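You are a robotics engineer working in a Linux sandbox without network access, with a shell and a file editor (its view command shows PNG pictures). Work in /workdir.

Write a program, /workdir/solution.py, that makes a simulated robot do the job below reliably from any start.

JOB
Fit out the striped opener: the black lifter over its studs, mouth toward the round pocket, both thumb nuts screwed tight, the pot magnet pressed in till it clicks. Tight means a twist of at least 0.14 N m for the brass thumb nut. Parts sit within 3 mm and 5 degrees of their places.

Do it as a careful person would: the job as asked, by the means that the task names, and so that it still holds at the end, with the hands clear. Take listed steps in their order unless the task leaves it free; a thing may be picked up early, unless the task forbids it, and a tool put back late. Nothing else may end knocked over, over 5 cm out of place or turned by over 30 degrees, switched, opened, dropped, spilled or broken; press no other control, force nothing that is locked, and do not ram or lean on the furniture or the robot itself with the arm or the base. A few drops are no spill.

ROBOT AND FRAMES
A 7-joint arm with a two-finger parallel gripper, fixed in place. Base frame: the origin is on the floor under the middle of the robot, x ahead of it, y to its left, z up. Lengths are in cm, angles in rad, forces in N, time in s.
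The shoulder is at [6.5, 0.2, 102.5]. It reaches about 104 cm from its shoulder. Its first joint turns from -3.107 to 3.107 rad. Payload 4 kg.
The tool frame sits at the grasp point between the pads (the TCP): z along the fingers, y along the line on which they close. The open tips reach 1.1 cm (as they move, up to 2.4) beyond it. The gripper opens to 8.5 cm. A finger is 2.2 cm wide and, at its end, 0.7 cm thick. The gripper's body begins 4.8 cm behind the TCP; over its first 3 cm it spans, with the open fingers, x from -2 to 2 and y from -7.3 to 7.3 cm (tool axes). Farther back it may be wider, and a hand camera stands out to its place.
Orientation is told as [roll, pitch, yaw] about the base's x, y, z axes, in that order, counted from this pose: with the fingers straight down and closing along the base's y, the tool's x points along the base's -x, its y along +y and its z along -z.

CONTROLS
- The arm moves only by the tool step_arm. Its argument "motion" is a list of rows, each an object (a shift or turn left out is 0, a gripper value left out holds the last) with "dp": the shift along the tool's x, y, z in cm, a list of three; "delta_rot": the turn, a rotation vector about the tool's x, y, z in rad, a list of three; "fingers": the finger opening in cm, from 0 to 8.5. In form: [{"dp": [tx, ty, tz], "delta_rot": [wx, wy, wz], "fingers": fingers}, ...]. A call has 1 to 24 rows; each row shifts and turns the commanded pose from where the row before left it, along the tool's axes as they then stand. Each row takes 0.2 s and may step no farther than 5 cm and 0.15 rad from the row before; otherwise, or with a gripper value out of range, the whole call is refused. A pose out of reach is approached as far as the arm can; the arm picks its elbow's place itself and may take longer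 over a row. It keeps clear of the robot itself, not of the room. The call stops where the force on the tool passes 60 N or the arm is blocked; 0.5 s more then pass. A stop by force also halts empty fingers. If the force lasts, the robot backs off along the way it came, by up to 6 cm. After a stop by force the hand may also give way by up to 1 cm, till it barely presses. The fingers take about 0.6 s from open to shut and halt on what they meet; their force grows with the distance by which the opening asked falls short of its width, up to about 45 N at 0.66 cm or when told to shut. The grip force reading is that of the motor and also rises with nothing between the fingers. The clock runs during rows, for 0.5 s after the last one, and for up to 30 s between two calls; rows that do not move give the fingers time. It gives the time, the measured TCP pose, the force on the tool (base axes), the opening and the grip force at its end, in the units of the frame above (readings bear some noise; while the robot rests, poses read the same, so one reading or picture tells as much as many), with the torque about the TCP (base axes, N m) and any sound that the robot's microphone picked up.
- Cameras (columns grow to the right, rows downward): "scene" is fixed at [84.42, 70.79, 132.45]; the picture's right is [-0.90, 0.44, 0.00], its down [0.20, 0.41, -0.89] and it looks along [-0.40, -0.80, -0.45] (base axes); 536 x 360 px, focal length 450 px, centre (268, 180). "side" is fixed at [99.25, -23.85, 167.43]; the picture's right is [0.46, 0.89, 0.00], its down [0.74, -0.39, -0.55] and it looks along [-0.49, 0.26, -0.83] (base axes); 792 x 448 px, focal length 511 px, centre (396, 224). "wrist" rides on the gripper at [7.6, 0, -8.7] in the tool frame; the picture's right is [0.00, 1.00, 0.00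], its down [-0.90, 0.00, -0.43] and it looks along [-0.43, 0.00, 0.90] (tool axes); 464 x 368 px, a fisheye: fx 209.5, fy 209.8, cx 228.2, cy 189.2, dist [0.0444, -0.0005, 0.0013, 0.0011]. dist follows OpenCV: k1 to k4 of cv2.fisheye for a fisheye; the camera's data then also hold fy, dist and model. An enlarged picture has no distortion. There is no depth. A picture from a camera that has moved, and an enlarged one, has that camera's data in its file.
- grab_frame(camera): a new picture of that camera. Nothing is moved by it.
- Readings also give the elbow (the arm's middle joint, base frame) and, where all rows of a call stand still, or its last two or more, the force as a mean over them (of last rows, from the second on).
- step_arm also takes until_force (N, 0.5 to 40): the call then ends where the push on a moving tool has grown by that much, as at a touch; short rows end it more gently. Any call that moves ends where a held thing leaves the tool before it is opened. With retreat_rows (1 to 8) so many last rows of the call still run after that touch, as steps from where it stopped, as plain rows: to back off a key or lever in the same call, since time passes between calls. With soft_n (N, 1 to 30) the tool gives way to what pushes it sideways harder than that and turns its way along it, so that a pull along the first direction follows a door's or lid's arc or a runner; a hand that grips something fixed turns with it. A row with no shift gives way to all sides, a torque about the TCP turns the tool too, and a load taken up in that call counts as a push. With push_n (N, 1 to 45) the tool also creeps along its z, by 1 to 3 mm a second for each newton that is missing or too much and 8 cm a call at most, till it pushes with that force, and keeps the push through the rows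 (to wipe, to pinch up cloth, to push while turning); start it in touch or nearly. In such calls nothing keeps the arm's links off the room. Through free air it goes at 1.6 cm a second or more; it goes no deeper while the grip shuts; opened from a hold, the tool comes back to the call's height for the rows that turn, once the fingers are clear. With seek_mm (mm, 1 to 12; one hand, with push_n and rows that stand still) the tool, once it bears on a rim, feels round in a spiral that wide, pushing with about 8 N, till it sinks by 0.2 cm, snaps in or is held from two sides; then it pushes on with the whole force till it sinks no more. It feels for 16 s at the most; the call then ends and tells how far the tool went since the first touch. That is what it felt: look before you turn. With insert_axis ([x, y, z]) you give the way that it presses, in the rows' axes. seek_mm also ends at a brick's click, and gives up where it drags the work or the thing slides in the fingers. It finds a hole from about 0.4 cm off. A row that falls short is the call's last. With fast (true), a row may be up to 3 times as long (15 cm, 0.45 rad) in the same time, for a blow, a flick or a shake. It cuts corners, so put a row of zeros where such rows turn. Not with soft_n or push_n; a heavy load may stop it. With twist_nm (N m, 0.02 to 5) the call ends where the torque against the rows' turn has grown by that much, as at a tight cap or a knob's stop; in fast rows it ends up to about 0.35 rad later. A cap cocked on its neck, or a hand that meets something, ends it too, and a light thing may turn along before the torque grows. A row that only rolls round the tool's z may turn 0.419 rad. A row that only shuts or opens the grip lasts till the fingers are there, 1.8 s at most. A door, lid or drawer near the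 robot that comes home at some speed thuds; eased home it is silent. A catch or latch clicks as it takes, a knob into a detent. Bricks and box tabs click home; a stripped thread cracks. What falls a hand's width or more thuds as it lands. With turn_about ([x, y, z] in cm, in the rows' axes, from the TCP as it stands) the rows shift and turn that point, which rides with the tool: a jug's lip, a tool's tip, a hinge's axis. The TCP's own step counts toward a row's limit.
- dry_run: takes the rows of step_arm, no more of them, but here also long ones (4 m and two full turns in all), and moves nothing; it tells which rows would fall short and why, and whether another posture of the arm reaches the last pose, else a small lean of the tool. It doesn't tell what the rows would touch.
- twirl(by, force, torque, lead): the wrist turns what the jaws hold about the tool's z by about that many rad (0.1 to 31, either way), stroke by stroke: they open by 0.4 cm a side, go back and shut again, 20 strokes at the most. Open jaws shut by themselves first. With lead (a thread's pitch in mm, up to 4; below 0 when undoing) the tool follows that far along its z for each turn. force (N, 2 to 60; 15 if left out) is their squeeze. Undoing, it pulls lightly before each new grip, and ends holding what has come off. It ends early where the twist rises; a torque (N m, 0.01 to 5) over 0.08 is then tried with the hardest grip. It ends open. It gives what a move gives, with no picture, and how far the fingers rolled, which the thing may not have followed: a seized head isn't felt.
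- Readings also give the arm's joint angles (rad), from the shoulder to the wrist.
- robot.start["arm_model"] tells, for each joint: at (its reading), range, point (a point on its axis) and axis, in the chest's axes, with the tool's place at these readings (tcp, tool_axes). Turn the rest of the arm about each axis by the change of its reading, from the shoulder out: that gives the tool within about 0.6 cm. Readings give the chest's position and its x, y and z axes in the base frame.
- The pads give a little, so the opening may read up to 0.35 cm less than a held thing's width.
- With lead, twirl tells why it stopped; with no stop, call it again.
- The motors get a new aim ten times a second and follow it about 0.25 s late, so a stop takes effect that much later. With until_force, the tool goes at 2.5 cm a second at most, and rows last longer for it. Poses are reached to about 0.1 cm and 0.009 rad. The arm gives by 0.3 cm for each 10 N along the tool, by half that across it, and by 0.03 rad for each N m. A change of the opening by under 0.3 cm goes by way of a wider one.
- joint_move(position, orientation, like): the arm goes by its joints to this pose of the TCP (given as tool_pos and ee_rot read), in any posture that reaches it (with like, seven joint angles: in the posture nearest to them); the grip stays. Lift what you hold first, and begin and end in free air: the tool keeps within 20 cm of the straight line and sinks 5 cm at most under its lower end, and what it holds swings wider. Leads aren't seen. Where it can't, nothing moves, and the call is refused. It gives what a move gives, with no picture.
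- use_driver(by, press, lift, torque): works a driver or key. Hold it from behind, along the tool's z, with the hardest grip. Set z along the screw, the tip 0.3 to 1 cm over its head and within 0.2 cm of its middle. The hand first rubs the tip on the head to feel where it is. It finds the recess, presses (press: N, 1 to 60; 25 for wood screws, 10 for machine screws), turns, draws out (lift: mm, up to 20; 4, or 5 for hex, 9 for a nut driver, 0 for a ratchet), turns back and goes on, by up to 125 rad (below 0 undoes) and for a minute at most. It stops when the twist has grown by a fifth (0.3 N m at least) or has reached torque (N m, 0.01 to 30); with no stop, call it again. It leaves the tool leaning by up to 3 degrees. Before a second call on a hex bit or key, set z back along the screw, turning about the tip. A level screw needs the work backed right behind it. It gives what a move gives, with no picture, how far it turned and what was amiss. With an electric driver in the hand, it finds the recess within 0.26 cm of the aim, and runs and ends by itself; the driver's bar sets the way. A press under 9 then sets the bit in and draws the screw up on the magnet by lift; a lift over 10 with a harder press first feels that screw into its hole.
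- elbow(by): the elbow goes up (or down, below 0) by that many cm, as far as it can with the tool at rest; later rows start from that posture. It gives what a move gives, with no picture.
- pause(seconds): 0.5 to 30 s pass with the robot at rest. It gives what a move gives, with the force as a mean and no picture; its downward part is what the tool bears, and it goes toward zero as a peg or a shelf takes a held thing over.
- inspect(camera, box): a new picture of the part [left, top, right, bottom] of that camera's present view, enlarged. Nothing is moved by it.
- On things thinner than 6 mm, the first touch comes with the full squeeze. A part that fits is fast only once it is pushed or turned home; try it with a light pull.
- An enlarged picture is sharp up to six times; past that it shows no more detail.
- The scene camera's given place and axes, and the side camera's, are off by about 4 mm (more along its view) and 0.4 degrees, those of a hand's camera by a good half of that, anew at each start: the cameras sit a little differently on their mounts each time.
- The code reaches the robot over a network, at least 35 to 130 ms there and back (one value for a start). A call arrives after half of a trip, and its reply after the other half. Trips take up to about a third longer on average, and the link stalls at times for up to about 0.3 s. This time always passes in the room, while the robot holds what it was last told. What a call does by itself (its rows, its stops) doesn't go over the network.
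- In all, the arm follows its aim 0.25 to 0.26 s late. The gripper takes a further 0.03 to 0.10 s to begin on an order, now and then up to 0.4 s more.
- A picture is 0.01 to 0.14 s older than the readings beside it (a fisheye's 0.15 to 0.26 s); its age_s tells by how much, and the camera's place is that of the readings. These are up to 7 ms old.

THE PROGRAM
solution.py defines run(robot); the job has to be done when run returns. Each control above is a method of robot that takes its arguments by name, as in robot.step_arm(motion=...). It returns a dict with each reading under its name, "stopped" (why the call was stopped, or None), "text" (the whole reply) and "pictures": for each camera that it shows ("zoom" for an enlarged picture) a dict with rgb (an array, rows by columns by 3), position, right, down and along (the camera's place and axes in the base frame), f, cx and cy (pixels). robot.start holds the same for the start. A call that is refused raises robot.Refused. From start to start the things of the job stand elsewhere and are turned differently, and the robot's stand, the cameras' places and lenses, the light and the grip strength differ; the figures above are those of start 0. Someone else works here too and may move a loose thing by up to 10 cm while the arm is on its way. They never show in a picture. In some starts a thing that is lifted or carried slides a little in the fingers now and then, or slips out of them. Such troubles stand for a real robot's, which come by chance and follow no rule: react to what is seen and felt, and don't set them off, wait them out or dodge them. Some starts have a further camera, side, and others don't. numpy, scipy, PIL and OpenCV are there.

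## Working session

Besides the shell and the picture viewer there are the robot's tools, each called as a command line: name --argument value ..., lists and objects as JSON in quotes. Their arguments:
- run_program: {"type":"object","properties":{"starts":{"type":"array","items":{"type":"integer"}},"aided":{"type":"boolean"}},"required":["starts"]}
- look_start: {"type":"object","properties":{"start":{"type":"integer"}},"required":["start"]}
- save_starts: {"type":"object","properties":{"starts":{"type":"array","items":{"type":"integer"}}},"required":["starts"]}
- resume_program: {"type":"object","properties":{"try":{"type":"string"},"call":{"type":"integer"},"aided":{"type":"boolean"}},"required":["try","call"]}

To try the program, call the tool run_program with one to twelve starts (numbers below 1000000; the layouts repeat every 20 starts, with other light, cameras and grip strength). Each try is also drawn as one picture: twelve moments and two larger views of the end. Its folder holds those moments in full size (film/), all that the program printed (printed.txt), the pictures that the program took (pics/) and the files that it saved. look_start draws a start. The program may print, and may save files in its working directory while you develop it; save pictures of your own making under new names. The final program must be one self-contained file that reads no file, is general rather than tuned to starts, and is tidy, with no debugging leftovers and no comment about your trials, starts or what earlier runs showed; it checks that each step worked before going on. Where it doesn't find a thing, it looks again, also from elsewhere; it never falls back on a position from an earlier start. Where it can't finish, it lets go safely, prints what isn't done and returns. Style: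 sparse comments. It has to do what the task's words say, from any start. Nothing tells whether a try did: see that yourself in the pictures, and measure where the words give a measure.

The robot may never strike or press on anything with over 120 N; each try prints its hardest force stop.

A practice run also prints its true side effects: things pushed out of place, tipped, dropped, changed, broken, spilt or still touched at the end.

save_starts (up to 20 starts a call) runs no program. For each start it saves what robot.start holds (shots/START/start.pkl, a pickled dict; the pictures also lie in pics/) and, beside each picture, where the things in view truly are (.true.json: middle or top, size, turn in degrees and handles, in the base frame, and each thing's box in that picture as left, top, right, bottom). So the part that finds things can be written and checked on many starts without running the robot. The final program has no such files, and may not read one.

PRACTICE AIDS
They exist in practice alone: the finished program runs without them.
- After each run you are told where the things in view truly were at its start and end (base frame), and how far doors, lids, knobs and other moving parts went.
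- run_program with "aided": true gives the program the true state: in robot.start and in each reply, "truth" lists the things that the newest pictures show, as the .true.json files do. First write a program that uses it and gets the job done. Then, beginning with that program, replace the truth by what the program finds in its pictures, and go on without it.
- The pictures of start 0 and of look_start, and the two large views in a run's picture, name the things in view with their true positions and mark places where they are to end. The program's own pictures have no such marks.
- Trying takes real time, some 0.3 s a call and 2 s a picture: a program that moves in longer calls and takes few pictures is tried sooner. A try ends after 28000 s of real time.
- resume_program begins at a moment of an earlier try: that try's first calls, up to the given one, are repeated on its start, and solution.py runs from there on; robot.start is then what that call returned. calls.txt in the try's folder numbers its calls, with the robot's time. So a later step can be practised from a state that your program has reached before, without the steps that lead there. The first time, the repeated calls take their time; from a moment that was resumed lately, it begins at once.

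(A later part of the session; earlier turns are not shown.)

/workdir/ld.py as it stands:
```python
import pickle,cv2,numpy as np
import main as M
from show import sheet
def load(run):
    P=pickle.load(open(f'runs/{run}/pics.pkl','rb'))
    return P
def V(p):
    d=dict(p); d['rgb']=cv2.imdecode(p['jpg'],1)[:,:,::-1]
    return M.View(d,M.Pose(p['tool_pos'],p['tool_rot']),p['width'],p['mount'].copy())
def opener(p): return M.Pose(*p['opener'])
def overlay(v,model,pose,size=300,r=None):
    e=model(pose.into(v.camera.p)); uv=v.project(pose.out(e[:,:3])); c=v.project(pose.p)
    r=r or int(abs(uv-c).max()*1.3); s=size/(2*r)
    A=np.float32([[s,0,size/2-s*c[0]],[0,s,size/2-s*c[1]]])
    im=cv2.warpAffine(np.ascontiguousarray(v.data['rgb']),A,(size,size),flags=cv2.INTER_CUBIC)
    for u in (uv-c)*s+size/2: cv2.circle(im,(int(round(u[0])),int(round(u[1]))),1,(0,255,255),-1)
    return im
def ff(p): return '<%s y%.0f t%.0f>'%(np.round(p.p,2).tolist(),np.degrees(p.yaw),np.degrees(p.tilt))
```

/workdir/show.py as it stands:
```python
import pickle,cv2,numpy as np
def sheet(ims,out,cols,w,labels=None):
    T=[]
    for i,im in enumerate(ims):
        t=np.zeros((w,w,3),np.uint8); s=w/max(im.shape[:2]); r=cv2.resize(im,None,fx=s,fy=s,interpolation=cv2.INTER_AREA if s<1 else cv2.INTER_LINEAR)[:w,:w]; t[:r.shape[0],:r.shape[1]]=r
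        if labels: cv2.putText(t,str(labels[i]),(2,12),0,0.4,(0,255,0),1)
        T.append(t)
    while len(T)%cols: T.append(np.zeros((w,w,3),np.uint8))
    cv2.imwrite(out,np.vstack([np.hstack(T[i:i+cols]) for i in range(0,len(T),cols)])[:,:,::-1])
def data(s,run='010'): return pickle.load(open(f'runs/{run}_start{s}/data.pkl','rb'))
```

run_program --starts '[40,42,46,47,48,50,51,52,54,56]' --aided true

```text
start 40: the program ran to its end; ended at 627 s after 265 calls; force stops 0; side effects: none; picture: runs/018_start40/film.png
truly, at the start (base frame, cm): black lifter middle [66.6, -23.4, 84.1], turned -117.0 degrees; brass thumb nut middle [62.5, 16.1, 83.8], turned 11.0 degrees; brass thumb nut middle [62.4, 27.3, 83.8], turned 14.0 degrees; pot magnet middle [72.7, 16.7, 83.6], turned 153.0 degrees
truly, at the end (base frame, cm): black lifter middle [64.7, -1.5, 88.6], turned -91.0 degrees; brass thumb nut middle [62.5, 16.1, 83.8], turned 11.0 degrees; brass thumb nut middle [62.4, 27.3, 83.8], turned 14.0 degrees; pot magnet middle [72.7, 16.7, 83.6], turned 153.0 degrees; striped opener middle [64.5, -1.5, 85.9], turned -90.0 degrees; sander switch middle [91.8, 3.7, 94.3], slid to 0.0 (shut 0.0, open 1.4); battery pack middle [92.5, -8.9, 93.5], turned -90.0 degrees; orbital sander middle [92.5, -4.3, 90.3], turned -90.0 degrees; battery latch middle [92.5, -12.7, 92.1], turned to 0.0 degrees (shut 0.0, open 60.0); sander pad middle [92.5, -0.5, 83.7], turned to -0.0 degrees (shut 0.0, open 360.0); straight bit middle [85.8, 14.3, 83.4], turned -6.0 degrees; hand brush middle [88.2, -23.0, 86.9], turned -90.0 degrees; router switch middle [97.0, 15.0, 88.7], turned to -0.0 degrees (shut 0.0, open 30.0); home key middle [97.2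, -22.9, 87.1], slid to -0.0 (shut 0.0, open 0.3); usb lead middle [107.9, -7.7, 95.9]; charger lead middle [108.4, -6.1, 97.2]
truly, parts that move: sander switch slides from 0 (shut) to 14 (open) mm: 0 at the start, 0 to 0 on the way, 0 at the end; battery latch turns from 0 (shut) to 60 (open) degrees: 0 at the start, 0 to 0 on the way, 0 at the end; sander pad turns from 0 (shut) to 360 (open) degrees: -0 at the start, -0 to -0 on the way, -0 at the end; router switch turns from 0 (shut) to 30 (open) degrees: -0 at the start, -0 to -0 on the way, -0 at the end; home key slides from 0 (shut) to 3 (open) mm: -0 at the start, -0 to -0 on the way, -0 at the end; bit change key slides from 0 (shut) to 3 (open) mm: -0 at the start, -0 to -0 on the way, -0 at the end; jog forward key slides from 0 (shut) to 3 (open) mm: -0 at the start, -0 to -0 on the way, -0 at the end; bit height handwheel turns from 0 (shut) to 360 (open) degrees: -0 at the start, -0 to -0 on the way, -0 at the end
Could not yet put the lifter over the studs: it slipped out.
Could not yet put the lifter over the studs: it slipped out.
Could not yet put the lifter over the studs: it was not found.
Could not yet put the lifter over the studs: it was not found.
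Could not yet put the lifter over the studs: it was not found.
Not done: put the lifter over the studs; screw the first thumb nut tight; screw the second thumb nut tight; press the magnet in.

start 42: the program ran to its end; ended at 692 s after 283 calls; force stops 0; side effects: none; picture: runs/018_start42/film.png
truly, at the start (base frame, cm): black lifter middle [45.9, -15.1, 84.1], turned -28.0 degrees; brass thumb nut middle [36.2, 33.1, 83.8], turned -95.0 degrees; brass thumb nut middle [40.6, 32.3, 83.8], turned 152.0 degrees; pot magnet middle [48.7, 33.7, 83.6], turned -159.0 degrees; striped opener middle [44.5, 13.5, 85.9], turned -90.0 degrees; sander switch middle [71.8, 18.7, 94.3], slid to 0.0 (shut 0.0, open 1.4); battery pack middle [72.5, 6.1, 93.5], turned -90.0 degrees
truly, at the end (base frame, cm): black lifter middle [44.3, 12.9, 88.6], turned -89.0 degrees; brass thumb nut middle [36.2, 33.1, 83.8], turned -95.0 degrees; brass thumb nut middle [40.6, 32.3, 83.8], turned 152.0 degrees; pot magnet middle [48.7, 33.7, 83.6], turned -159.0 degrees; hand brush middle [68.2, -8.0, 86.9], turned -90.0 degrees; battery latch middle [72.5, 2.3, 92.1], turned to 0.0 degrees (shut 0.0, open 60.0); bit change key middle [77.2, -13.1, 87.1], slid to -0.0 (shut 0.0, open 0.3); home key middle [77.2, -7.9, 87.1], slid to -0.0 (shut 0.0, open 0.3); battery pack middle [72.5, 6.1, 93.5], turned -90.0 degrees; striped opener middle [44.5, 13.5, 85.9], turned -90.0 degrees; jog down key middle [81.0, -13.9, 87.1], slid to -0.0 (shut 0.0, open 0.3); jog forward key middle [81.0, -10.5, 87.1], slid to -0.0 (shut 0.0, open 0.3); orbital sander middle [72.5, 10.7, 90.3], turned -90.0 degrees; jog right key middle [84.2, -13.9, 87.1], slid to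 -0.0 (shut 0.0, open 0.3); jog left key middle [84.2, -7.1, 87.1], slid to -0.0 (shut 0.0, open 0.3); jog up key middle [87.4, -13.9, 87.1], slid to -0.0 (shut 0.0, open 0.3)
truly, parts that move: sander switch slides from 0 (shut) to 14 (open) mm: 0 at the start, 0 to 0 on the way, 0 at the end; battery latch turns from 0 (shut) to 60 (open) degrees: 0 at the start, 0 to 0 on the way, 0 at the end; sander pad turns from 0 (shut) to 360 (open) degrees: -0 at the start, -0 to -0 on the way, -0 at the end; home key slides from 0 (shut) to 3 (open) mm: -0 at the start, -0 to -0 on the way, -0 at the end; bit change key slides from 0 (shut) to 3 (open) mm: -0 at the start, -0 to -0 on the way, -0 at the end; router switch turns from 0 (shut) to 30 (open) degrees: -0 at the start, -0 to -0 on the way, -0 at the end; jog forward key slides from 0 (shut) to 3 (open) mm: -0 at the start, -0 to -0 on the way, -0 at the end; bit height handwheel turns from 0 (shut) to 360 (open) degrees: -0 at the start, -0 to -0 on the way, -0 at the end
Could not yet put the lifter over the studs: it slipped out.
Could not yet put the lifter over the studs: it was not found.
Could not yet put the lifter over the studs: it was not found.
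Could not yet put the lifter over the studs: it was not found.
Not done: put the lifter over the studs; screw the first thumb nut tight; screw the second thumb nut tight; press the magnet in.

start 46: the program ran to its end; ended at 837 s after 476 calls; force stops 0; side effects: none; picture: runs/018_start46/film.png
truly, at the start (base frame, cm): black lifter middle [58.6, -12.5, 84.1], turned 75.0 degrees; brass thumb nut middle [61.2, 42.8, 83.8], turned -134.0 degrees; brass thumb nut middle [49.2, 8.5, 83.8], turned -111.0 degrees; pot magnet middle [58.0, 32.4, 83.6], turned 86.0 degrees; striped opener middle [59.5, 8.5, 85.9], turned -90.0 degrees
truly, at the end (base frame, cm): black lifter middle [59.4, 4.1, 87.2], turned -90.0 degrees; brass thumb nut middle [54.6, 5.0, 87.9], turned 126.0 degrees; brass thumb nut middle [64.4, 5.0, 87.9], turned -102.0 degrees; pot magnet middle [59.5, -2.0, 85.9], turned 99.0 degrees; striped opener middle [59.5, 8.5, 85.8], turned -90.0 degrees; battery pack middle [87.5, 1.1, 93.5], turned -90.0 degrees; battery latch middle [87.5, -2.7, 92.1], turned to 0.0 degrees (shut 0.0, open 60.0); hand brush middle [83.2, -13.0, 86.9], turned -90.0 degrees; orbital sander middle [87.5, 5.7, 90.3], turned -90.0 degrees; sander switch middle [86.8, 13.7, 94.3], slid to 0.0 (shut 0.0, open 1.4); sander pad middle [87.5, 9.5, 83.7], turned to -0.0 degrees (shut 0.0, open 360.0); home key middle [92.2, -12.9, 87.1], slid to -0.0 (shut 0.0, open 0.3); straight bit middle [80.8, 24.3, 83.4], turned -6.0 degrees; bit change key middle [92.2, -18.1, 87.1], slid to -0.0 (shut 0.0, open 0.3); jog forward key middle [96.0, -15.5, 87.1], slid to -0.0 (shut 0.0, open 0.3); jog down key middle [96.0, -18.9, 87.1], slid to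 -0.0 (shut 0.0, open 0.3)
truly, parts that move: sander switch slides from 0 (shut) to 14 (open) mm: 0 at the start, 0 to 0 on the way, 0 at the end; battery latch turns from 0 (shut) to 60 (open) degrees: 0 at the start, 0 to 0 on the way, 0 at the end; sander pad turns from 0 (shut) to 360 (open) degrees: -0 at the start, -0 to -0 on the way, -0 at the end; router switch turns from 0 (shut) to 30 (open) degrees: -0 at the start, -0 to -0 on the way, -0 at the end; home key slides from 0 (shut) to 3 (open) mm: -0 at the start, -0 to -0 on the way, -0 at the end; bit change key slides from 0 (shut) to 3 (open) mm: -0 at the start, -0 to -0 on the way, -0 at the end; jog forward key slides from 0 (shut) to 3 (open) mm: -0 at the start, -0 to -0 on the way, -0 at the end; bit height handwheel turns from 0 (shut) to 360 (open) degrees: -0 at the start, -0 to -0 on the way, -0 at the end
Could not yet put the lifter over the studs: it slipped out.
Could not yet put the lifter over the studs: it slipped out.
Could not yet screw the first thumb nut tight: it slipped out.
Could not yet screw the first thumb nut tight: it slipped out.
Could not yet screw the first thumb nut tight: the hand does not get to its place.
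Could not yet screw the second thumb nut tight: something is in the way of the fingers.
Could not yet screw the second thumb nut tight: it slipped out.
Could not yet screw the second thumb nut tight: it slipped out.
Could not yet press the magnet in: it slipped out.
Could not yet press the magnet in: it slipped out.
The opener is fitted out.

start 47: the program ran to its end; ended at 557 s after 350 calls; force stops 0; side effects: none; picture: runs/018_start47/film.png
truly, at the start (base frame, cm): black lifter middle [58.5, -11.1, 84.1], turned 110.0 degrees; brass thumb nut middle [44.3, 13.5, 83.8], turned -43.0 degrees; brass thumb nut middle [45.5, 31.3, 83.8], turned -91.0 degrees; pot magnet middle [57.0, 38.6, 83.6], turned 21.0 degrees; striped opener middle [54.5, 13.5, 85.9], turned -90.0 degrees; hand brush middle [78.2, -8.0, 86.9], turned -90.0 degrees; battery pack middle [82.5, 6.1, 93.5], turned -90.0 degrees; battery latch middle [82.5, 2.3, 92.1], turned to 0.0 degrees (shut 0.0, open 60.0); sander switch middle [81.8, 18.7, 94.3], slid to 0.0 (shut 0.0, open 1.4); orbital sander middle [82.5, 10.7, 90.3], turned -90.0 degrees
truly, at the end (base frame, cm): black lifter middle [54.4, 9.1, 87.2], turned -90.0 degrees; brass thumb nut middle [49.6, 10.0, 87.9], turned -165.0 degrees; brass thumb nut middle [59.4, 10.0, 87.9], turned 176.0 degrees; pot magnet middle [54.5, 3.0, 85.9], turned -55.0 degrees; striped opener middle [54.5, 13.5, 85.8], turned -90.0 degrees; battery pack middle [82.5, 6.1, 93.5], turned -90.0 degrees; battery latch middle [82.5, 2.3, 92.1], turned to 0.0 degrees (shut 0.0, open 60.0); hand brush middle [78.2, -8.0, 86.9], turned -90.0 degrees; orbital sander middle [82.5, 10.7, 90.3], turned -90.0 degrees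; sander switch middle [81.8, 18.7, 94.3], slid to 0.0 (shut 0.0, open 1.4); sander pad middle [82.5, 14.5, 83.7], turned to -0.0 degrees (shut 0.0, open 360.0); home key middle [87.2, -7.9, 87.1], slid to -0.0 (shut 0.0, open 0.3); straight bit middle [75.8, 29.3, 83.4], turned -6.0 degrees; bit change key middle [87.2, -13.1, 87.1], slid to -0.0 (shut 0.0, open 0.3); jog forward key middle [91.0, -10.5, 87.1], slid to -0.0 (shut 0.0, open 0.3); jog down key middle [91.0, -13.9, 87.1], slid to -0.0 (shut 0.0, open 0.3)
truly, parts that move: battery latch turns from 0 (shut) to 60 (open) degrees: 0 at the start, 0 to 0 on the way, 0 at the end; sander switch slides from 0 (shut) to 14 (open) mm: 0 at the start, 0 to 0 on the way, 0 at the end; sander pad turns from 0 (shut) to 360 (open) degrees: -0 at the start, -0 to -0 on the way, -0 at the end; router switch turns from 0 (shut) to 30 (open) degrees: -0 at the start, -0 to -0 on the way, -0 at the end; home key slides from 0 (shut) to 3 (open) mm: -0 at the start, -0 to -0 on the way, -0 at the end; bit change key slides from 0 (shut) to 3 (open) mm: -0 at the start, -0 to -0 on the way, -0 at the end; jog forward key slides from 0 (shut) to 3 (open) mm: -0 at the start, -0 to -0 on the way, -0 at the end; bit height handwheel turns from 0 (shut) to 360 (open) degrees: -0 at the start, -0 to -0 on the way, -0 at the end
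Could not yet put the lifter over the studs: it slipped out.
Could not yet put the lifter over the studs: it slipped out.
Could not yet screw the first thumb nut tight: it slipped out.
Could not yet screw the first thumb nut tight: it slipped out.
Could not yet screw the second thumb nut tight: it slipped out.
Could not yet screw the second thumb nut tight: it slipped out.
Could not yet press the magnet in: it slipped out.
Could not yet press the magnet in: it slipped out.
The opener is fitted out.

start 48: the program ran to its end; ended at 970 s after 543 calls; force stops 0; side effects: none; picture: runs/018_start48/film.png
truly, at the start (base frame, cm): black lifter middle [51.5, -19.7, 84.1], turned 165.0 degrees; brass thumb nut middle [46.0, 34.7, 83.8], turned -125.0 degrees; brass thumb nut middle [45.2, 25.1, 83.8], turned 137.0 degrees; pot magnet middle [51.4, 29.8, 83.6], turned 70.0 degrees
truly, at the end (base frame, cm): black lifter middle [49.4, -0.9, 87.2], turned -90.0 degrees; brass thumb nut middle [54.4, 0.0, 87.9], turned -165.0 degrees; brass thumb nut middle [44.6, 0.0, 87.9], turned -30.0 degrees; pot magnet middle [49.4, -7.0, 85.9], turned 26.0 degrees; striped opener middle [49.5, 3.5, 85.8], turned -90.0 degrees; battery pack middle [77.5, -3.9, 93.5], turned -90.0 degrees; battery latch middle [77.5, -7.7, 92.1], turned to 0.0 degrees (shut 0.0, open 60.0); hand brush middle [73.2, -18.0, 86.9], turned -90.0 degrees; orbital sander middle [77.5, 0.7, 90.3], turned -90.0 degrees; sander switch middle [76.8, 8.7, 94.3], slid to 0.0 (shut 0.0, open 1.4); sander pad middle [77.5, 4.5, 83.7], turned to -0.0 degrees (shut 0.0, open 360.0); straight bit middle [70.8, 19.3, 83.4], turned -6.0 degrees; router switch middle [82.0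, 20.0, 88.7], turned to -0.0 degrees (shut 0.0, open 30.0); usb lead middle [92.9, -2.7, 95.9]; charger lead middle [93.4, -1.1, 97.2]
truly, parts that move: sander switch slides from 0 (shut) to 14 (open) mm: 0 at the start, 0 to 0 on the way, 0 at the end; battery latch turns from 0 (shut) to 60 (open) degrees: 0 at the start, 0 to 0 on the way, 0 at the end; sander pad turns from 0 (shut) to 360 (open) degrees: -0 at the start, -0 to -0 on the way, -0 at the end; router switch turns from 0 (shut) to 30 (open) degrees: -0 at the start, -0 to -0 on the way, -0 at the end; home key slides from 0 (shut) to 3 (open) mm: -0 at the start, -0 to -0 on the way, -0 at the end; bit change key slides from 0 (shut) to 3 (open) mm: -0 at the start, -0 to -0 on the way, -0 at the end; jog forward key slides from 0 (shut) to 3 (open) mm: -0 at the start, -0 to -0 on the way, -0 at the end; bit height handwheel turns from 0 (shut) to 360 (open) degrees: -0 at the start, -0 to -0 on the way, -0 at the end
Could not yet put the lifter over the studs: it slipped out.
Could not yet put the lifter over the studs: it slipped out.
Could not yet put the lifter over the studs: it was not found.
Could not yet screw the first thumb nut tight: it slipped out.
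Could not yet screw the first thumb nut tight: it slipped out.
Could not yet screw the second thumb nut tight: it slipped out.
Could not yet screw the second thumb nut tight: it slipped out.
Could not yet press the magnet in: it slipped out.
Could not yet press the magnet in: it slipped out.
The opener is fitted out.

start 50: the program ran to its end; ended at 649 s after 378 calls; force stops 0; side effects: none; picture: runs/018_start50/film.png
truly, at the start (base frame, cm): black lifter middle [57.2, -14.5, 84.1], turned 118.0 degrees; brass thumb nut middle [37.8, 9.9, 83.8], turned -152.0 degrees; brass thumb nut middle [57.2, 37.1, 83.8], turned 99.0 degrees; pot magnet middle [48.3, 26.4, 83.6], turned 120.0 degrees
truly, at the end (base frame, cm): black lifter middle [49.5, 4.1, 87.2], turned -90.0 degrees; brass thumb nut middle [44.6, 5.0, 87.9], turned 85.0 degrees; brass thumb nut middle [54.4, 5.0, 87.9], turned 78.0 degrees; pot magnet middle [49.5, -2.0, 85.9], turned 11.0 degrees; striped opener middle [49.5, 8.5, 85.8], turned -90.0 degrees; battery pack middle [77.5, 1.1, 93.5], turned -90.0 degrees; hand brush middle [73.2, -13.0, 86.9], turned -90.0 degrees; orbital sander middle [77.5, 5.7, 90.3], turned -90.0 degrees; sander switch middle [76.8, 13.7, 94.3], slid to 0.0 (shut 0.0, open 1.4); sander pad middle [77.5, 9.5, 83.7], turned to -0.0 degrees (shut 0.0, open 360.0); home key middle [82.2, -12.9, 87.1], slid to -0.0 (shut 0.0, open 0.3); straight bit middle [70.8, 24.3, 83.4], turned -6.0 degrees; bit change key middle [82.2, -18.1, 87.1], slid to -0.0 (shut 0.0, open 0.3); router switch middle [82.0, 25.0, 88.7], turned to -0.0 degrees (shut 0.0, open 30.0)
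truly, parts that move: sander switch slides from 0 (shut) to 14 (open) mm: 0 at the start, 0 to 0 on the way, 0 at the end; sander pad turns from 0 (shut) to 360 (open) degrees: -0 at the start, -0 to -0 on the way, -0 at the end; battery latch turns from 0 (shut) to 60 (open) degrees: 0 at the start, 0 to 0 on the way, 0 at the end; router switch turns from 0 (shut) to 30 (open) degrees: -0 at the start, -0 to -0 on the way, -0 at the end; home key slides from 0 (shut) to 3 (open) mm: -0 at the start, -0 to -0 on the way, -0 at the end; bit change key slides from 0 (shut) to 3 (open) mm: -0 at the start, -0 to -0 on the way, -0 at the end; jog forward key slides from 0 (shut) to 3 (open) mm: -0 at the start, -0 to -0 on the way, -0 at the end; bit height handwheel turns from 0 (shut) to 360 (open) degrees: -0 at the start, -0 to -0 on the way, -0 at the end
Could not yet put the lifter over the studs: it slipped out.
Could not yet put the lifter over the studs: it slipped out.
Could not yet screw the first thumb nut tight: it slipped out.
Could not yet screw the first thumb nut tight: it slipped out.
Could not yet screw the second thumb nut tight: it slipped out.
Could not yet screw the second thumb nut tight: it slipped out.
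Could not yet press the magnet in: it slipped out.
Could not yet press the magnet in: it slipped out.
The opener is fitted out.

start 51: the program ran to its end; ended at 752 s after 456 calls; force stops 0; side effects: none; picture: runs/018_start51/film.png
truly, at the start (base frame, cm): black lifter middle [57.1, -14.7, 84.1], turned -54.0 degrees; brass thumb nut middle [56.9, 39.1, 83.8], turned 176.0 degrees; brass thumb nut middle [65.3, 30.6, 83.8], turned -151.0 degrees; pot magnet middle [47.7, 13.3, 83.6], turned -36.0 degrees; striped opener middle [59.5, 8.5, 85.9], turned -90.0 degrees
truly, at the end (base frame, cm): black lifter middle [59.5, 4.1, 87.2], turned -90.0 degrees; brass thumb nut middle [64.4, 5.0, 87.9], turned 107.0 degrees; brass thumb nut middle [54.6, 5.0, 87.9], turned 59.0 degrees; pot magnet middle [59.5, -2.0, 85.9], turned -135.0 degrees; striped opener middle [59.5, 8.5, 85.8], turned -90.0 degrees; battery pack middle [87.5, 1.1, 93.5], turned -90.0 degrees; hand brush middle [83.2, -13.0, 86.9], turned -90.0 degrees; orbital sander middle [87.5, 5.7, 90.3], turned -90.0 degrees; sander switch middle [86.8, 13.7, 94.3], slid to 0.0 (shut 0.0, open 1.4); sander pad middle [87.5, 9.5, 83.7], turned to -0.0 degrees (shut 0.0, open 360.0); home key middle [92.2, -12.9, 87.1], slid to -0.0 (shut 0.0, open 0.3); straight bit middle [80.8, 24.3, 83.4], turned -6.0 degrees; bit change key middle [92.2, -18.1, 87.1], slid to -0.0 (shut 0.0, open 0.3); jog forward key middle [96.0, -15.5, 87.1], slid to -0.0 (shut 0.0, open 0.3); jog down key middle [96.0, -18.9, 87.1], slid to -0.0 (shut 0.0, open 0.3); jog left key middle [99.2, -12.1, 87.1], slid to -0.0 (shut 0.0, open 0.3)
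truly, parts that move: sander switch slides from 0 (shut) to 14 (open) mm: 0 at the start, 0 to 0 on the way, 0 at the end; battery latch turns from 0 (shut) to 60 (open) degrees: 0 at the start, 0 to 0 on the way, 0 at the end; sander pad turns from 0 (shut) to 360 (open) degrees: -0 at the start, -0 to -0 on the way, -0 at the end; router switch turns from 0 (shut) to 30 (open) degrees: -0 at the start, -0 to -0 on the way, -0 at the end; home key slides from 0 (shut) to 3 (open) mm: -0 at the start, -0 to -0 on the way, -0 at the end; bit change key slides from 0 (shut) to 3 (open) mm: -0 at the start, -0 to -0 on the way, -0 at the end; jog forward key slides from 0 (shut) to 3 (open) mm: -0 at the start, -0 to -0 on the way, -0 at the end; bit height handwheel turns from 0 (shut) to 360 (open) degrees: -0 at the start, -0 to -0 on the way, -0 at the end
Could not yet put the lifter over the studs: it slipped out.
Could not yet put the lifter over the studs: it slipped out.
Could not yet screw the first thumb nut tight: it slipped out.
Could not yet screw the first thumb nut tight: it slipped out.
Could not yet screw the second thumb nut tight: it slipped out.
Could not yet screw the second thumb nut tight: it slipped out.
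Could not yet press the magnet in: it slipped out.
Could not yet press the magnet in: it slipped out.
The opener is fitted out.

start 52: the program ran to its end; ended at 645 s after 283 calls; force stops 0; side effects: none; picture: runs/018_start52/film.png
truly, at the start (base frame, cm): black lifter middle [45.8, -8.6, 84.1], turned 142.0 degrees; brass thumb nut middle [52.5, 33.6, 83.8], turned 159.0 degrees; brass thumb nut middle [42.4, 10.8, 83.8], turned -172.0 degrees; pot magnet middle [54.5, 43.9, 83.6], turned -51.0 degrees; striped opener middle [54.5, 13.5, 85.9], turned -90.0 degrees; hand brush middle [78.2, -8.0, 86.9], turned -90.0 degrees
truly, at the end (base frame, cm): black lifter middle [48.0, -3.6, 85.9], turned -179.0 degrees; brass thumb nut middle [52.5, 33.6, 83.8], turned 159.0 degrees; brass thumb nut middle [42.4, 10.8, 83.8], turned -172.0 degrees; pot magnet middle [54.5, 43.9, 83.6], turned -51.0 degrees; striped opener middle [54.5, 13.5, 85.8], turned -90.0 degrees; hand brush middle [78.2, -8.0, 86.9], turned -90.0 degrees; battery pack middle [82.5, 6.1, 93.5], turned -90.0 degrees; orbital sander middle [82.5, 10.7, 90.3], turned -90.0 degrees; home key middle [87.2, -7.9, 87.1], slid to -0.0 (shut 0.0, open 0.3); sander switch middle [81.8, 18.7, 94.3], slid to 0.0 (shut 0.0, open 1.4); bit change key middle [87.2, -13.1, 87.1], slid to -0.0 (shut 0.0, open 0.3); sander pad middle [82.5, 14.5, 83.7], turned to -0.0 degrees (shut 0.0, open 360.0); jog forward key middle [91.0, -10.5, 87.1], slid to -0.0 (shut 0.0, open 0.3); jog down key middle [91.0, -13.9, 87.1], slid to -0.0 (shut 0.0, open 0.3); straight bit middle [75.8, 29.3, 83.4], turned -6.0 degrees
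truly, parts that move: sander switch slides from 0 (shut) to 14 (open) mm: 0 at the start, 0 to 0 on the way, 0 at the end; battery latch turns from 0 (shut) to 60 (open) degrees: 0 at the start, 0 to 0 on the way, 0 at the end; sander pad turns from 0 (shut) to 360 (open) degrees: -0 at the start, -0 to -0 on the way, -0 at the end; router switch turns from 0 (shut) to 30 (open) degrees: -0 at the start, -0 to -0 on the way, -0 at the end; home key slides from 0 (shut) to 3 (open) mm: -0 at the start, -0 to -0 on the way, -0 at the end; bit change key slides from 0 (shut) to 3 (open) mm: -0 at the start, -0 to -0 on the way, -0 at the end; jog forward key slides from 0 (shut) to 3 (open) mm: -0 at the start, -0 to -0 on the way, -0 at the end; bit height handwheel turns from 0 (shut) to 360 (open) degrees: -0 at the start, -0 to -0 on the way, -0 at the end
Could not yet put the lifter over the studs: it slipped out.
Could not yet put the lifter over the studs: it slipped out.
Could not yet put the lifter over the studs: something is in the way of the fingers.
Could not yet put the lifter over the studs: something is in the way of the fingers.
Could not yet put the lifter over the studs: something is in the way of the fingers.
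Could not yet put the lifter over the studs: something is in the way of the fingers.
Could not yet put the lifter over the studs: something is in the way of the fingers.
Could not yet put the lifter over the studs: something is in the way of the fingers.
Could not yet put the lifter over the studs: something is in the way of the fingers.
Could not yet put the lifter over the studs: it was not found.
Could not yet put the lifter over the studs: something is in the way of the fingers.
Not done: put the lifter over the studs; screw the first thumb nut tight; screw the second thumb nut tight; press the magnet in.

start 54: the program ran to its end; ended at 489 s after 45 calls; force stops 0; side effects: none; picture: runs/018_start54/film.png
truly, at the start (base frame, cm): black lifter middle [58.6, -10.1, 84.1], turned 20.0 degrees; brass thumb nut middle [49.4, 6.5, 83.8], turned 52.0 degrees; brass thumb nut middle [64.8, 34.9, 83.8], turned 133.0 degrees; pot magnet middle [58.5, 34.9, 83.6], turned 88.0 degrees; striped opener middle [59.5, 13.5, 85.9], turned -90.0 degrees
truly, at the end (base frame, cm): black lifter middle [58.6, -10.1, 84.1], turned 20.0 degrees; brass thumb nut middle [49.4, 6.5, 83.8], turned 52.0 degrees; brass thumb nut middle [64.8, 34.9, 83.8], turned 133.0 degrees; pot magnet middle [58.5, 34.9, 83.6], turned 88.0 degrees; striped opener middle [59.5, 13.5, 85.9], turned -90.0 degrees; battery pack middle [87.5, 6.1, 93.5], turned -90.0 degrees; battery latch middle [87.5, 2.3, 92.1], turned to 0.0 degrees (shut 0.0, open 60.0); sander switch middle [86.8, 18.7, 94.3], slid to 0.0 (shut 0.0, open 1.4); hand brush middle [83.2, -8.0, 86.9], turned -90.0 degrees; orbital sander middle [87.5, 10.7, 90.3], turned -90.0 degrees;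 sander pad middle [87.5, 14.5, 83.7], turned to -0.0 degrees (shut 0.0, open 360.0); straight bit middle [80.8, 29.3, 83.4], turned -6.0 degrees
truly, parts that move: sander switch slides from 0 (shut) to 14 (open) mm: 0 at the start, 0 to 0 on the way, 0 at the end; sander pad turns from 0 (shut) to 360 (open) degrees: -0 at the start, -0 to -0 on the way, -0 at the end; home key slides from 0 (shut) to 3 (open) mm: -0 at the start, -0 to -0 on the way, -0 at the end; battery latch turns from 0 (shut) to 60 (open) degrees: 0 at the start, 0 to 0 on the way, 0 at the end
Could not yet find the opener: the opener was not found.
Could not yet find the opener: the opener was not found.
Could not yet find the opener: the opener was not found.
Not done: find the opener; put the lifter over the studs; screw the first thumb nut tight; screw the second thumb nut tight; press the magnet in.

start 56: the program ran to its end; ended at 851 s after 448 calls; force stops 0; side effects: none; picture: runs/018_start56/film.png
truly, at the start (base frame, cm): black lifter middle [57.6, -19.4, 84.1], turned -113.0 degrees; brass thumb nut middle [60.4, 30.2, 83.8], turned -151.0 degrees; brass thumb nut middle [56.2, 38.0, 83.8], turned -105.0 degrees; pot magnet middle [51.9, 22.1, 83.6], turned 75.0 degrees; bit height handwheel middle [37.5, 44.0, 74.9], turned to -0.0 degrees (shut 0.0, open 360.0); striped opener middle [49.5, 3.5, 85.9], turned -90.0 degrees
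truly, at the end (base frame, cm): black lifter middle [49.4, -0.9, 87.2], turned -90.0 degrees; brass thumb nut middle [54.4, 0.0, 87.9], turned 171.0 degrees; brass thumb nut middle [58.2, 37.1, 84.1], turned -149.0 degrees; pot magnet middle [51.9, 22.1, 83.6], turned 75.0 degrees; straight bit middle [70.8, 19.3, 83.4], turned -6.0 degrees; router switch middle [82.0, 20.0, 88.7], turned to -0.0 degrees (shut 0.0, open 30.0); sander switch middle [76.8, 8.7, 94.3], slid to 0.0 (shut 0.0, open 1.4); infeed featherboard knob middle [86.6, 53.0, 91.8], turned to 0.0 degrees (shut 0.0, open 180.0); infeed featherboard middle [88.8, 53.2, 90.7], slid to 0.0 (shut 0.0, open 2.2); striped opener middle [49.5, 3.5, 85.8], turned -90.0 degrees; infeed fence knob middle [95.5, 36.0, 85.9], turned to 0.0 degrees (shut 0.0, open 180.0); sander pad middle [77.5, 4.5, 83.7], turned to -0.0 degrees (shut 0.0, open 360.0); orbital sander middle [77.5, 0.7, 90.3], turned -90.0 degrees; round-over bit middle [77.5, 68.0, 82.6], turned to 0.0 degrees (shut 0.0, open 360.0); battery pack middle [77.5, -3.9, 93.5], turned -90.0 degrees
truly, parts that move: bit height handwheel turns from 0 (shut) to 360 (open) degrees: -0 at the start, -0 to -0 on the way, -0 at the end; sander switch slides from 0 (shut) to 14 (open) mm: 0 at the start, 0 to 0 on the way, 0 at the end; battery latch turns from 0 (shut) to 60 (open) degrees: 0 at the start, 0 to 0 on the way, 0 at the end; sander pad turns from 0 (shut) to 360 (open) degrees: -0 at the start, -0 to -0 on the way, -0 at the end; router switch turns from 0 (shut) to 30 (open) degrees: -0 at the start, -0 to -0 on the way, -0 at the end; home key slides from 0 (shut) to 3 (open) mm: -0 at the start, -0 to -0 on the way, -0 at the end; bit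 change key slides from 0 (shut) to 3 (open) mm: -0 at the start, -0 to -0 on the way, -0 at the end; jog forward key slides from 0 (shut) to 3 (open) mm: -0 at the start, -0 to -0 on the way, -0 at the end
Could not yet put the lifter over the studs: it slipped out.
Could not yet put the lifter over the studs: it slipped out.
Could not yet screw the first thumb nut tight: it slipped out.
Could not yet screw the first thumb nut tight: it slipped out.
Could not yet screw the second thumb nut tight: the hand does not get to its place.
Could not yet screw the second thumb nut tight: the hand does not get to its place.
Could not yet screw the second thumb nut tight: the hand does not get to its place.
Could not yet screw the second thumb nut tight: the hand does not get to its place.
Could not yet screw the second thumb nut tight: the hand does not get to its place.
Could not yet screw the second thumb nut tight: the hand does not get to its place.
Could not yet screw the second thumb nut tight: the hand does not get to its place.
Could not yet screw the second thumb nut tight: the hand does not get to its place.
Could not yet screw the second thumb nut tight: the hand does not get to its place.
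Could not yet screw the second thumb nut tight: the hand does not get to its place.
Could not yet screw the second thumb nut tight: the hand does not get to its place.
Could not yet screw the second thumb nut tight: the hand does not get to its place.
Could not yet screw the second thumb nut tight: the hand does not get to its place.
Could not yet screw the second thumb nut tight: the hand does not get to its place.
Could not yet screw the second thumb nut tight: the hand does not get to its place.
Not done: screw the second thumb nut tight; press the magnet in.
```

```bash
cd /workdir; grep -v "^ *[0-9.]* *\. " runs/018_start54/log.txt | sed 's/lifter\[.*//' | head -40 | cut -c1-150; cat > t21.py <<'E'
from ld import *
P=load('018_start54')
a=np.hstack([np.ascontiguousarray(V(p).data['rgb']) for p in (P[0],P[3])])
cv2.imwrite('pics/t21.png',a[:,:,::-1])
E
python3 t21.py
```

```text
   0.0 > find_opener 
  10.2   pic V0 
  10.2   < fit [V0] opener_edges [<[56.52, -20.54, 98.13] y-88.1 t0.0>, m0.05/280]
  10.2   < fit [V0] opener_edges [<[56.6, -23.2, 96.56] y-88.1 t0.0>, m0.06/280]
  10.2   < fit [V0] opener_edges [<[56.6, -23.41, 96.48] y-88.0 t0.0>, m0.05/280]
  10.2   < fit [V0] opener_edges [<[56.65, -24.41, 95.23] y-88.2 t0.0>, m0.05/280]
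  10.2   < fit [V0] opener_edges [<[15.66, 20.33, 90.68] y173.4 t0.0>, m0.02/280]
  10.2   < fit [V0] opener_edges [<[18.85, 20.39, 89.36] y179.3 t0.0>, m0.02/280]
  10.2   < fit [V0] opener_edges [<[10.87, -11.76, 86.08] y179.6 t0.0>, m0.01/264]
  10.2   < fit [V0] opener_edges [<[11.03, -12.15, 85.43] y-178.7 t0.0>, m0.02/279]
  10.2   < fit [V0] opener_edges [<[9.9, -12.76, 84.08] y-179.6 t0.0>, m0.02/279]
  10.2   < fit [V0] opener_edges [<[8.2, -13.25, 83.01] y166.4 t0.0>, m0.02/220]
  10.2   < fit [V0] opener_edges [<[5.23, 23.46, 79.25] y177.2 t0.0>, m0.03/280]
  10.2   < fit [V0] opener_edges [<[2.34, -16.24, 75.64] y175.3 t0.0>, m0.03/280]
  10.2   < fit [V0] opener_edges [<[0.74, 0.83, 73.17] y176.1 t0.0>, m0.01/280]
  10.2   < fit [V0] opener_edges [<[-2.62, 0.58, 71.72] y177.6 t0.0>, m0.03/280]
  10.2   < fit [V0] opener_edges [<[63.55, -39.48, 67.62] y-77.4 t0.0>, m0.02/280]
  44.8   pic V1 
  44.8   < fit [V1] opener_edges [<[69.92, -7.02, 98.22] y-84.0 t0.0>, m0.02/280]
  44.8   < fit [V1] opener_edges [<[73.64, -11.32, 95.22] y-89.1 t0.0>, m0.03/280]
  44.8   < fit [V1] opener_edges [<[73.93, -11.73, 94.28] y-87.6 t0.0>, m0.02/280]
  44.8   < fit [V1] opener_edges [<[18.72, 35.74, 93.92] y-179.4 t0.0>, m0.05/258]
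  44.8   < fit [V1] opener_edges [<[15.8, 36.18, 89.97] y175.7 t0.0>, m0.01/280]
  44.8   < fit [V1] opener_edges [<[15.57, 5.09, 90.18] y176.7 t0.0>, m0.02/232]
  44.8   < fit [V1] opener_edges [<[11.25, 4.04, 87.22] y179.7 t0.0>, m0.02/278]
  44.8   < fit [V1] opener_edges [<[11.22, 3.43, 85.84] y178.8 t0.0>, m0.01/272]
  44.8   < fit [V1] opener_edges [<[8.63, 1.65, 83.11] y176.9 t0.0>, m0.01/241]
  44.8   < fit [V1] opener_edges [<[78.81, -21.2, 83.01] y-82.0 t0.0>, m0.02/280]
  44.8   < fit [V1] opener_edges [<[79.56, -22.94, 81.76] y-81.6 t0.0>, m0.02/280]
  44.8   < fit [V1] opener_edges [<[83.93, -26.91, 76.12] y-86.4 t0.0>, m0.01/280]
  44.8   < fit [V1] opener_edges [<[85.59, -28.66, 73.92] y-90.4 t0.0>, m0.02/280]
  44.8   < fit [V1] opener_edges [<[-1.76, 24.67, 70.45] y-178.6 t0.0>, m0.01/280]
  44.8   < fit [V1] opener_edges [<[-4.27, 24.61, 67.17] y-178.5 t0.0>, m0.02/280]
  80.8   pic V2 
  80.8   < fit [V2] opener_edges [<[56.35, -32.23, 99.39] y-87.3 t0.0>, m0.07/280]
  80.8   < fit [V2] opener_edges [<[56.41, -33.76, 95.73] y-87.2 t0.0>, m0.06/280]
  80.8   < fit [V2] opener_edges [<[56.47, -34.93, 95.78] y-87.3 t0.0>, m0.06/280]
  80.8   < fit [V2] opener_edges [<[56.45, -34.72, 95.33] y-87.2 t0.0>, m0.06/280]
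  80.8   < fit [V2] opener_edges [<[14.45, -1.6, 89.34] y175.9 t0.0>, m0.01/280]
  80.8   < fit [V2] opener_edges [<[15.91, -31.44, 89.8] y-177.9 t0.0>, m0.02/244]
```

View /workdir/pics/t21.png

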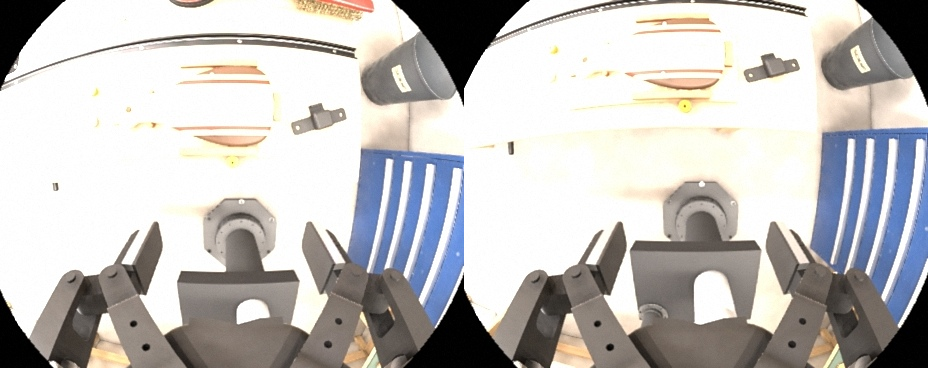

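```bash
cd /workdir && cat > t21.py <<'E'
from ld import *
import glob
P=load('018_start54')
print([(round(p['t']),int(np.median(V(p).data['rgb']))) for p in P])
for d in sorted(glob.glob('runs/01[678]_*')):
    Q=load(d[5:]); r=V(Q[0]).data['rgb']; z=V(Q[1]).data['rgb']
    print(d[5:],int(np.median(r)),'%.2f'%(r.min(2)>250).mean(),int(np.median(z)),'%.2f'%(z.min(2)>250).mean(),end=' | ')
E
python3 t21.py; ls runs/018_start54 runs/018_start54/film | head -30; ls shots
```

```text
[(10, 252), (45, 253), (81, 248), (115, 239), (148, 251), (181, 244), (215, 253), (251, 244), (285, 244), (319, 246), (351, 247), (386, 253), (422, 240), (456, 251), (489, 237)]
016_start22 82 0.00 127 0.00 | 016_start23 102 0.00 121 0.00 | 016_start24 86 0.00 109 0.00 | 016_start25 86 0.00 105 0.00 | 016_start26 90 0.00 115 0.00 | 016_start27 104 0.01 116 0.00 | 016_start28 82 0.00 119 0.00 | 016_start30 92 0.01 129 0.00 | 016_start31 93 0.00 132 0.00 | 016_start32 111 0.00 143 0.00 | 017_start22 84 0.00 126 0.00 | 017_start23 104 0.00 121 0.00 | 017_start24 92 0.00 108 0.00 | 017_start25 94 0.00 105 0.00 | 017_start26 95 0.00 115 0.00 | 017_start27 107 0.01 118 0.00 | 017_start28 88 0.00 119 0.00 | 017_start30 100 0.00 128 0.00 | 017_start31 94 0.00 132 0.00 | 017_start32 112 0.00 142 0.00 | 017_start34 95 0.03 120 0.00 | 017_start35 109 0.00 122 0.00 | 018_start40 111 0.07 137 0.00 | 018_start42 90 0.01 124 0.00 | 018_start46 112 0.00 127 0.00 | 018_start47 110 0.06 124 0.00 | 018_start48 107 0.01 131 0.00 | 018_start50 107 0.03 124 0.00 | 018_start51 99 0.00 146 0.00 | 018_start52 96 0.00 106 0.00 | 018_start54 252 0.45 253 0.51 | 018_start56 135 0.00 156 0.00 | runs/018_start54:
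calls.txt
film
film.png
log.txt
pics
pics.pkl
printed.txt
solution.py

runs/018_start54/film:
00_0s.png
01_9s.png
02_80s.png
03_114s.png
04_180s.png
05_214s.png
06_284s.png
07_317s.png
08_385s.png
09_421s.png
10_488s.png
11_489s.png
0
1
10
11
12
13
14
15
16
17
18
19
2
3
4
5
6
7
8
9
```

View /workdir/runs/018_start54/film.png

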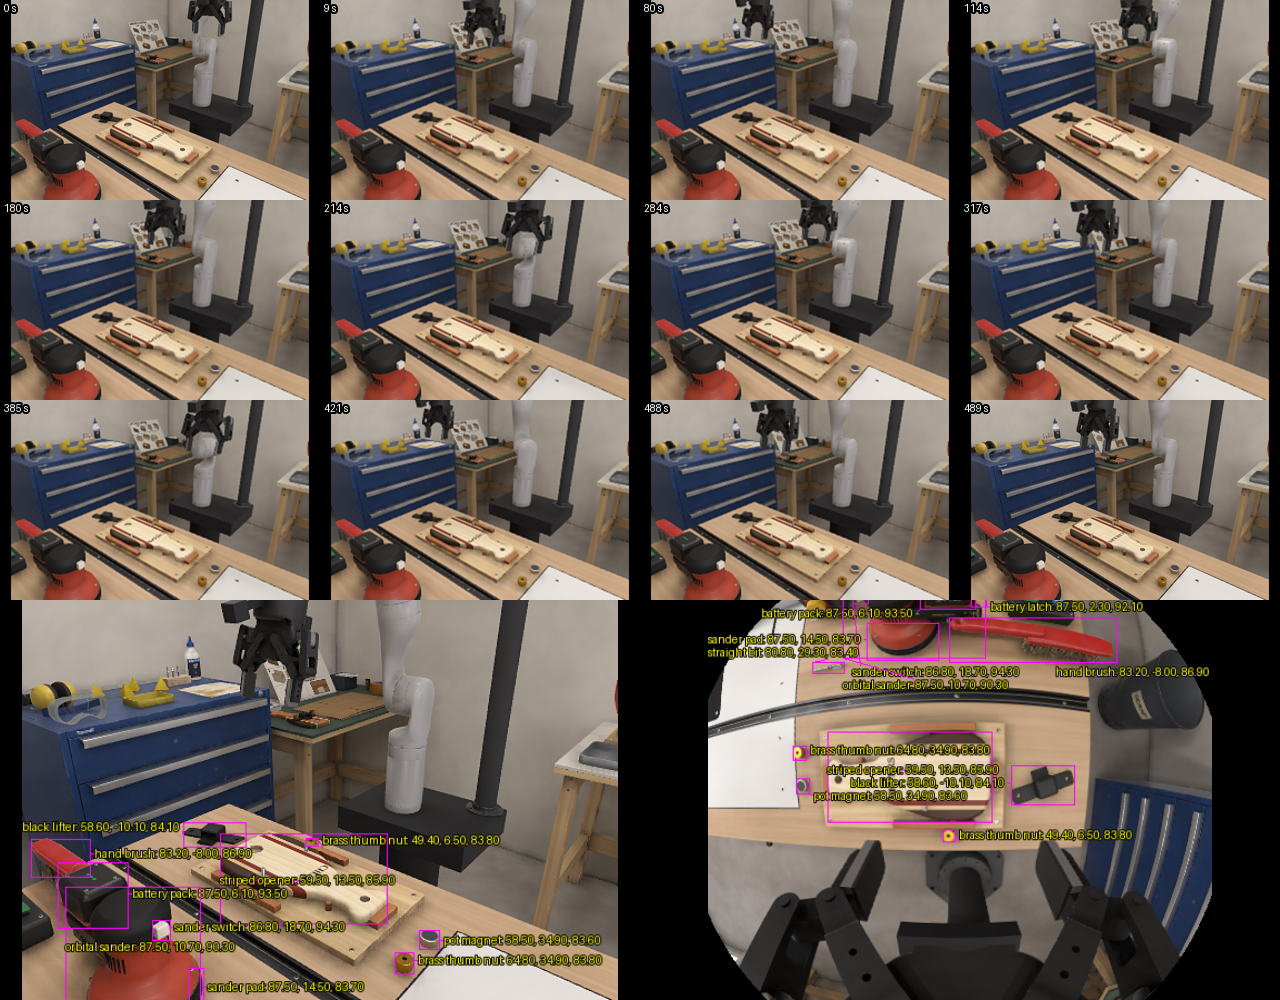

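save_starts --starts '[54,56,40,47,60,61,62,63,64,65,66,67,68,69,70,71,72,73,74,75]'

```text
shots/54: start.pkl, pics/000_scene.true.json, pics/000_wrist.true.json, pics/000_side.true.json
shots/56: start.pkl, pics/000_scene.true.json, pics/000_wrist.true.json, pics/000_side.true.json
shots/40: start.pkl, pics/000_scene.true.json, pics/000_wrist.true.json, pics/000_side.true.json
shots/47: start.pkl, pics/000_scene.true.json, pics/000_wrist.true.json, pics/000_side.true.json
shots/60: start.pkl, pics/000_scene.true.json, pics/000_wrist.true.json, pics/000_side.true.json
shots/61: start.pkl, pics/000_scene.true.json, pics/000_wrist.true.json, pics/000_side.true.json
shots/62: start.pkl, pics/000_scene.true.json, pics/000_wrist.true.json, pics/000_side.true.json
shots/63: start.pkl, pics/000_scene.true.json, pics/000_wrist.true.json, pics/000_side.true.json
shots/64: start.pkl, pics/000_scene.true.json, pics/000_wrist.true.json, pics/000_side.true.json
shots/65: start.pkl, pics/000_scene.true.json, pics/000_wrist.true.json, pics/000_side.true.json
shots/66: start.pkl, pics/000_scene.true.json, pics/000_wrist.true.json, pics/000_side.true.json
shots/67: start.pkl, pics/000_scene.true.json, pics/000_wrist.true.json, pics/000_side.true.json
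shots/68: start.pkl, pics/000_scene.true.json, pics/000_wrist.true.json, pics/000_side.true.json
shots/69: start.pkl, pics/000_scene.true.json, pics/000_wrist.true.json, pics/000_side.true.json
shots/70: start.pkl, pics/000_scene.true.json, pics/000_wrist.true.json, pics/000_side.true.json
shots/71: start.pkl, pics/000_scene.true.json, pics/000_wrist.true.json, pics/000_side.true.json
shots/72: start.pkl, pics/000_scene.true.json, pics/000_wrist.true.json, pics/000_side.true.json
shots/73: start.pkl, pics/000_scene.true.json, pics/000_wrist.true.json, pics/000_side.true.json
shots/74: start.pkl, pics/000_scene.true.json, pics/000_wrist.true.json, pics/000_side.true.json
shots/75: start.pkl, pics/000_scene.true.json, pics/000_wrist.true.json, pics/000_side.true.json
```

```bash
cd /workdir && cat > t22.py <<'E'
import pickle,cv2,numpy as np,sys
ids=[int(a) for a in sys.argv[1:]]; ims=[]
for s in ids:
    d=pickle.load(open(f'shots/{s}/start.pkl','rb')); r=np.asarray(d['pictures']['wrist']['rgb'])
    im=cv2.resize(r,(232,184),interpolation=cv2.INTER_AREA).copy(); cv2.putText(im,str(s),(2,14),0,.5,(255,255,0),1); ims.append(im)
    print(s,int(np.median(r)),'%.2f'%(r.min(2)>250).mean(),end=' | ')
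while len(ims)%5: ims.append(ims[0]*0)
cv2.imwrite('pics/t22.png',np.vstack([np.hstack(ims[i:i+5]) for i in range(0,len(ims),5)])[:,:,::-1])
E
python3 t22.py 54 56 40 47 60 61 62 63 64 65 66 67 68 69 70 71 72 73 74 75
```

```text
54 253 0.49 | 56 168 0.13 | 40 129 0.04 | 47 124 0.03 | 60 98 0.00 | 61 100 0.00 | 62 111 0.03 | 63 105 0.00 | 64 94 0.00 | 65 118 0.00 | 66 149 0.11 | 67 103 0.01 | 68 120 0.00 | 69 103 0.00 | 70 133 0.03 | 71 122 0.00 | 72 120 0.01 | 73 114 0.00 | 74 115 0.00 | 75 100 0.00 | 
```

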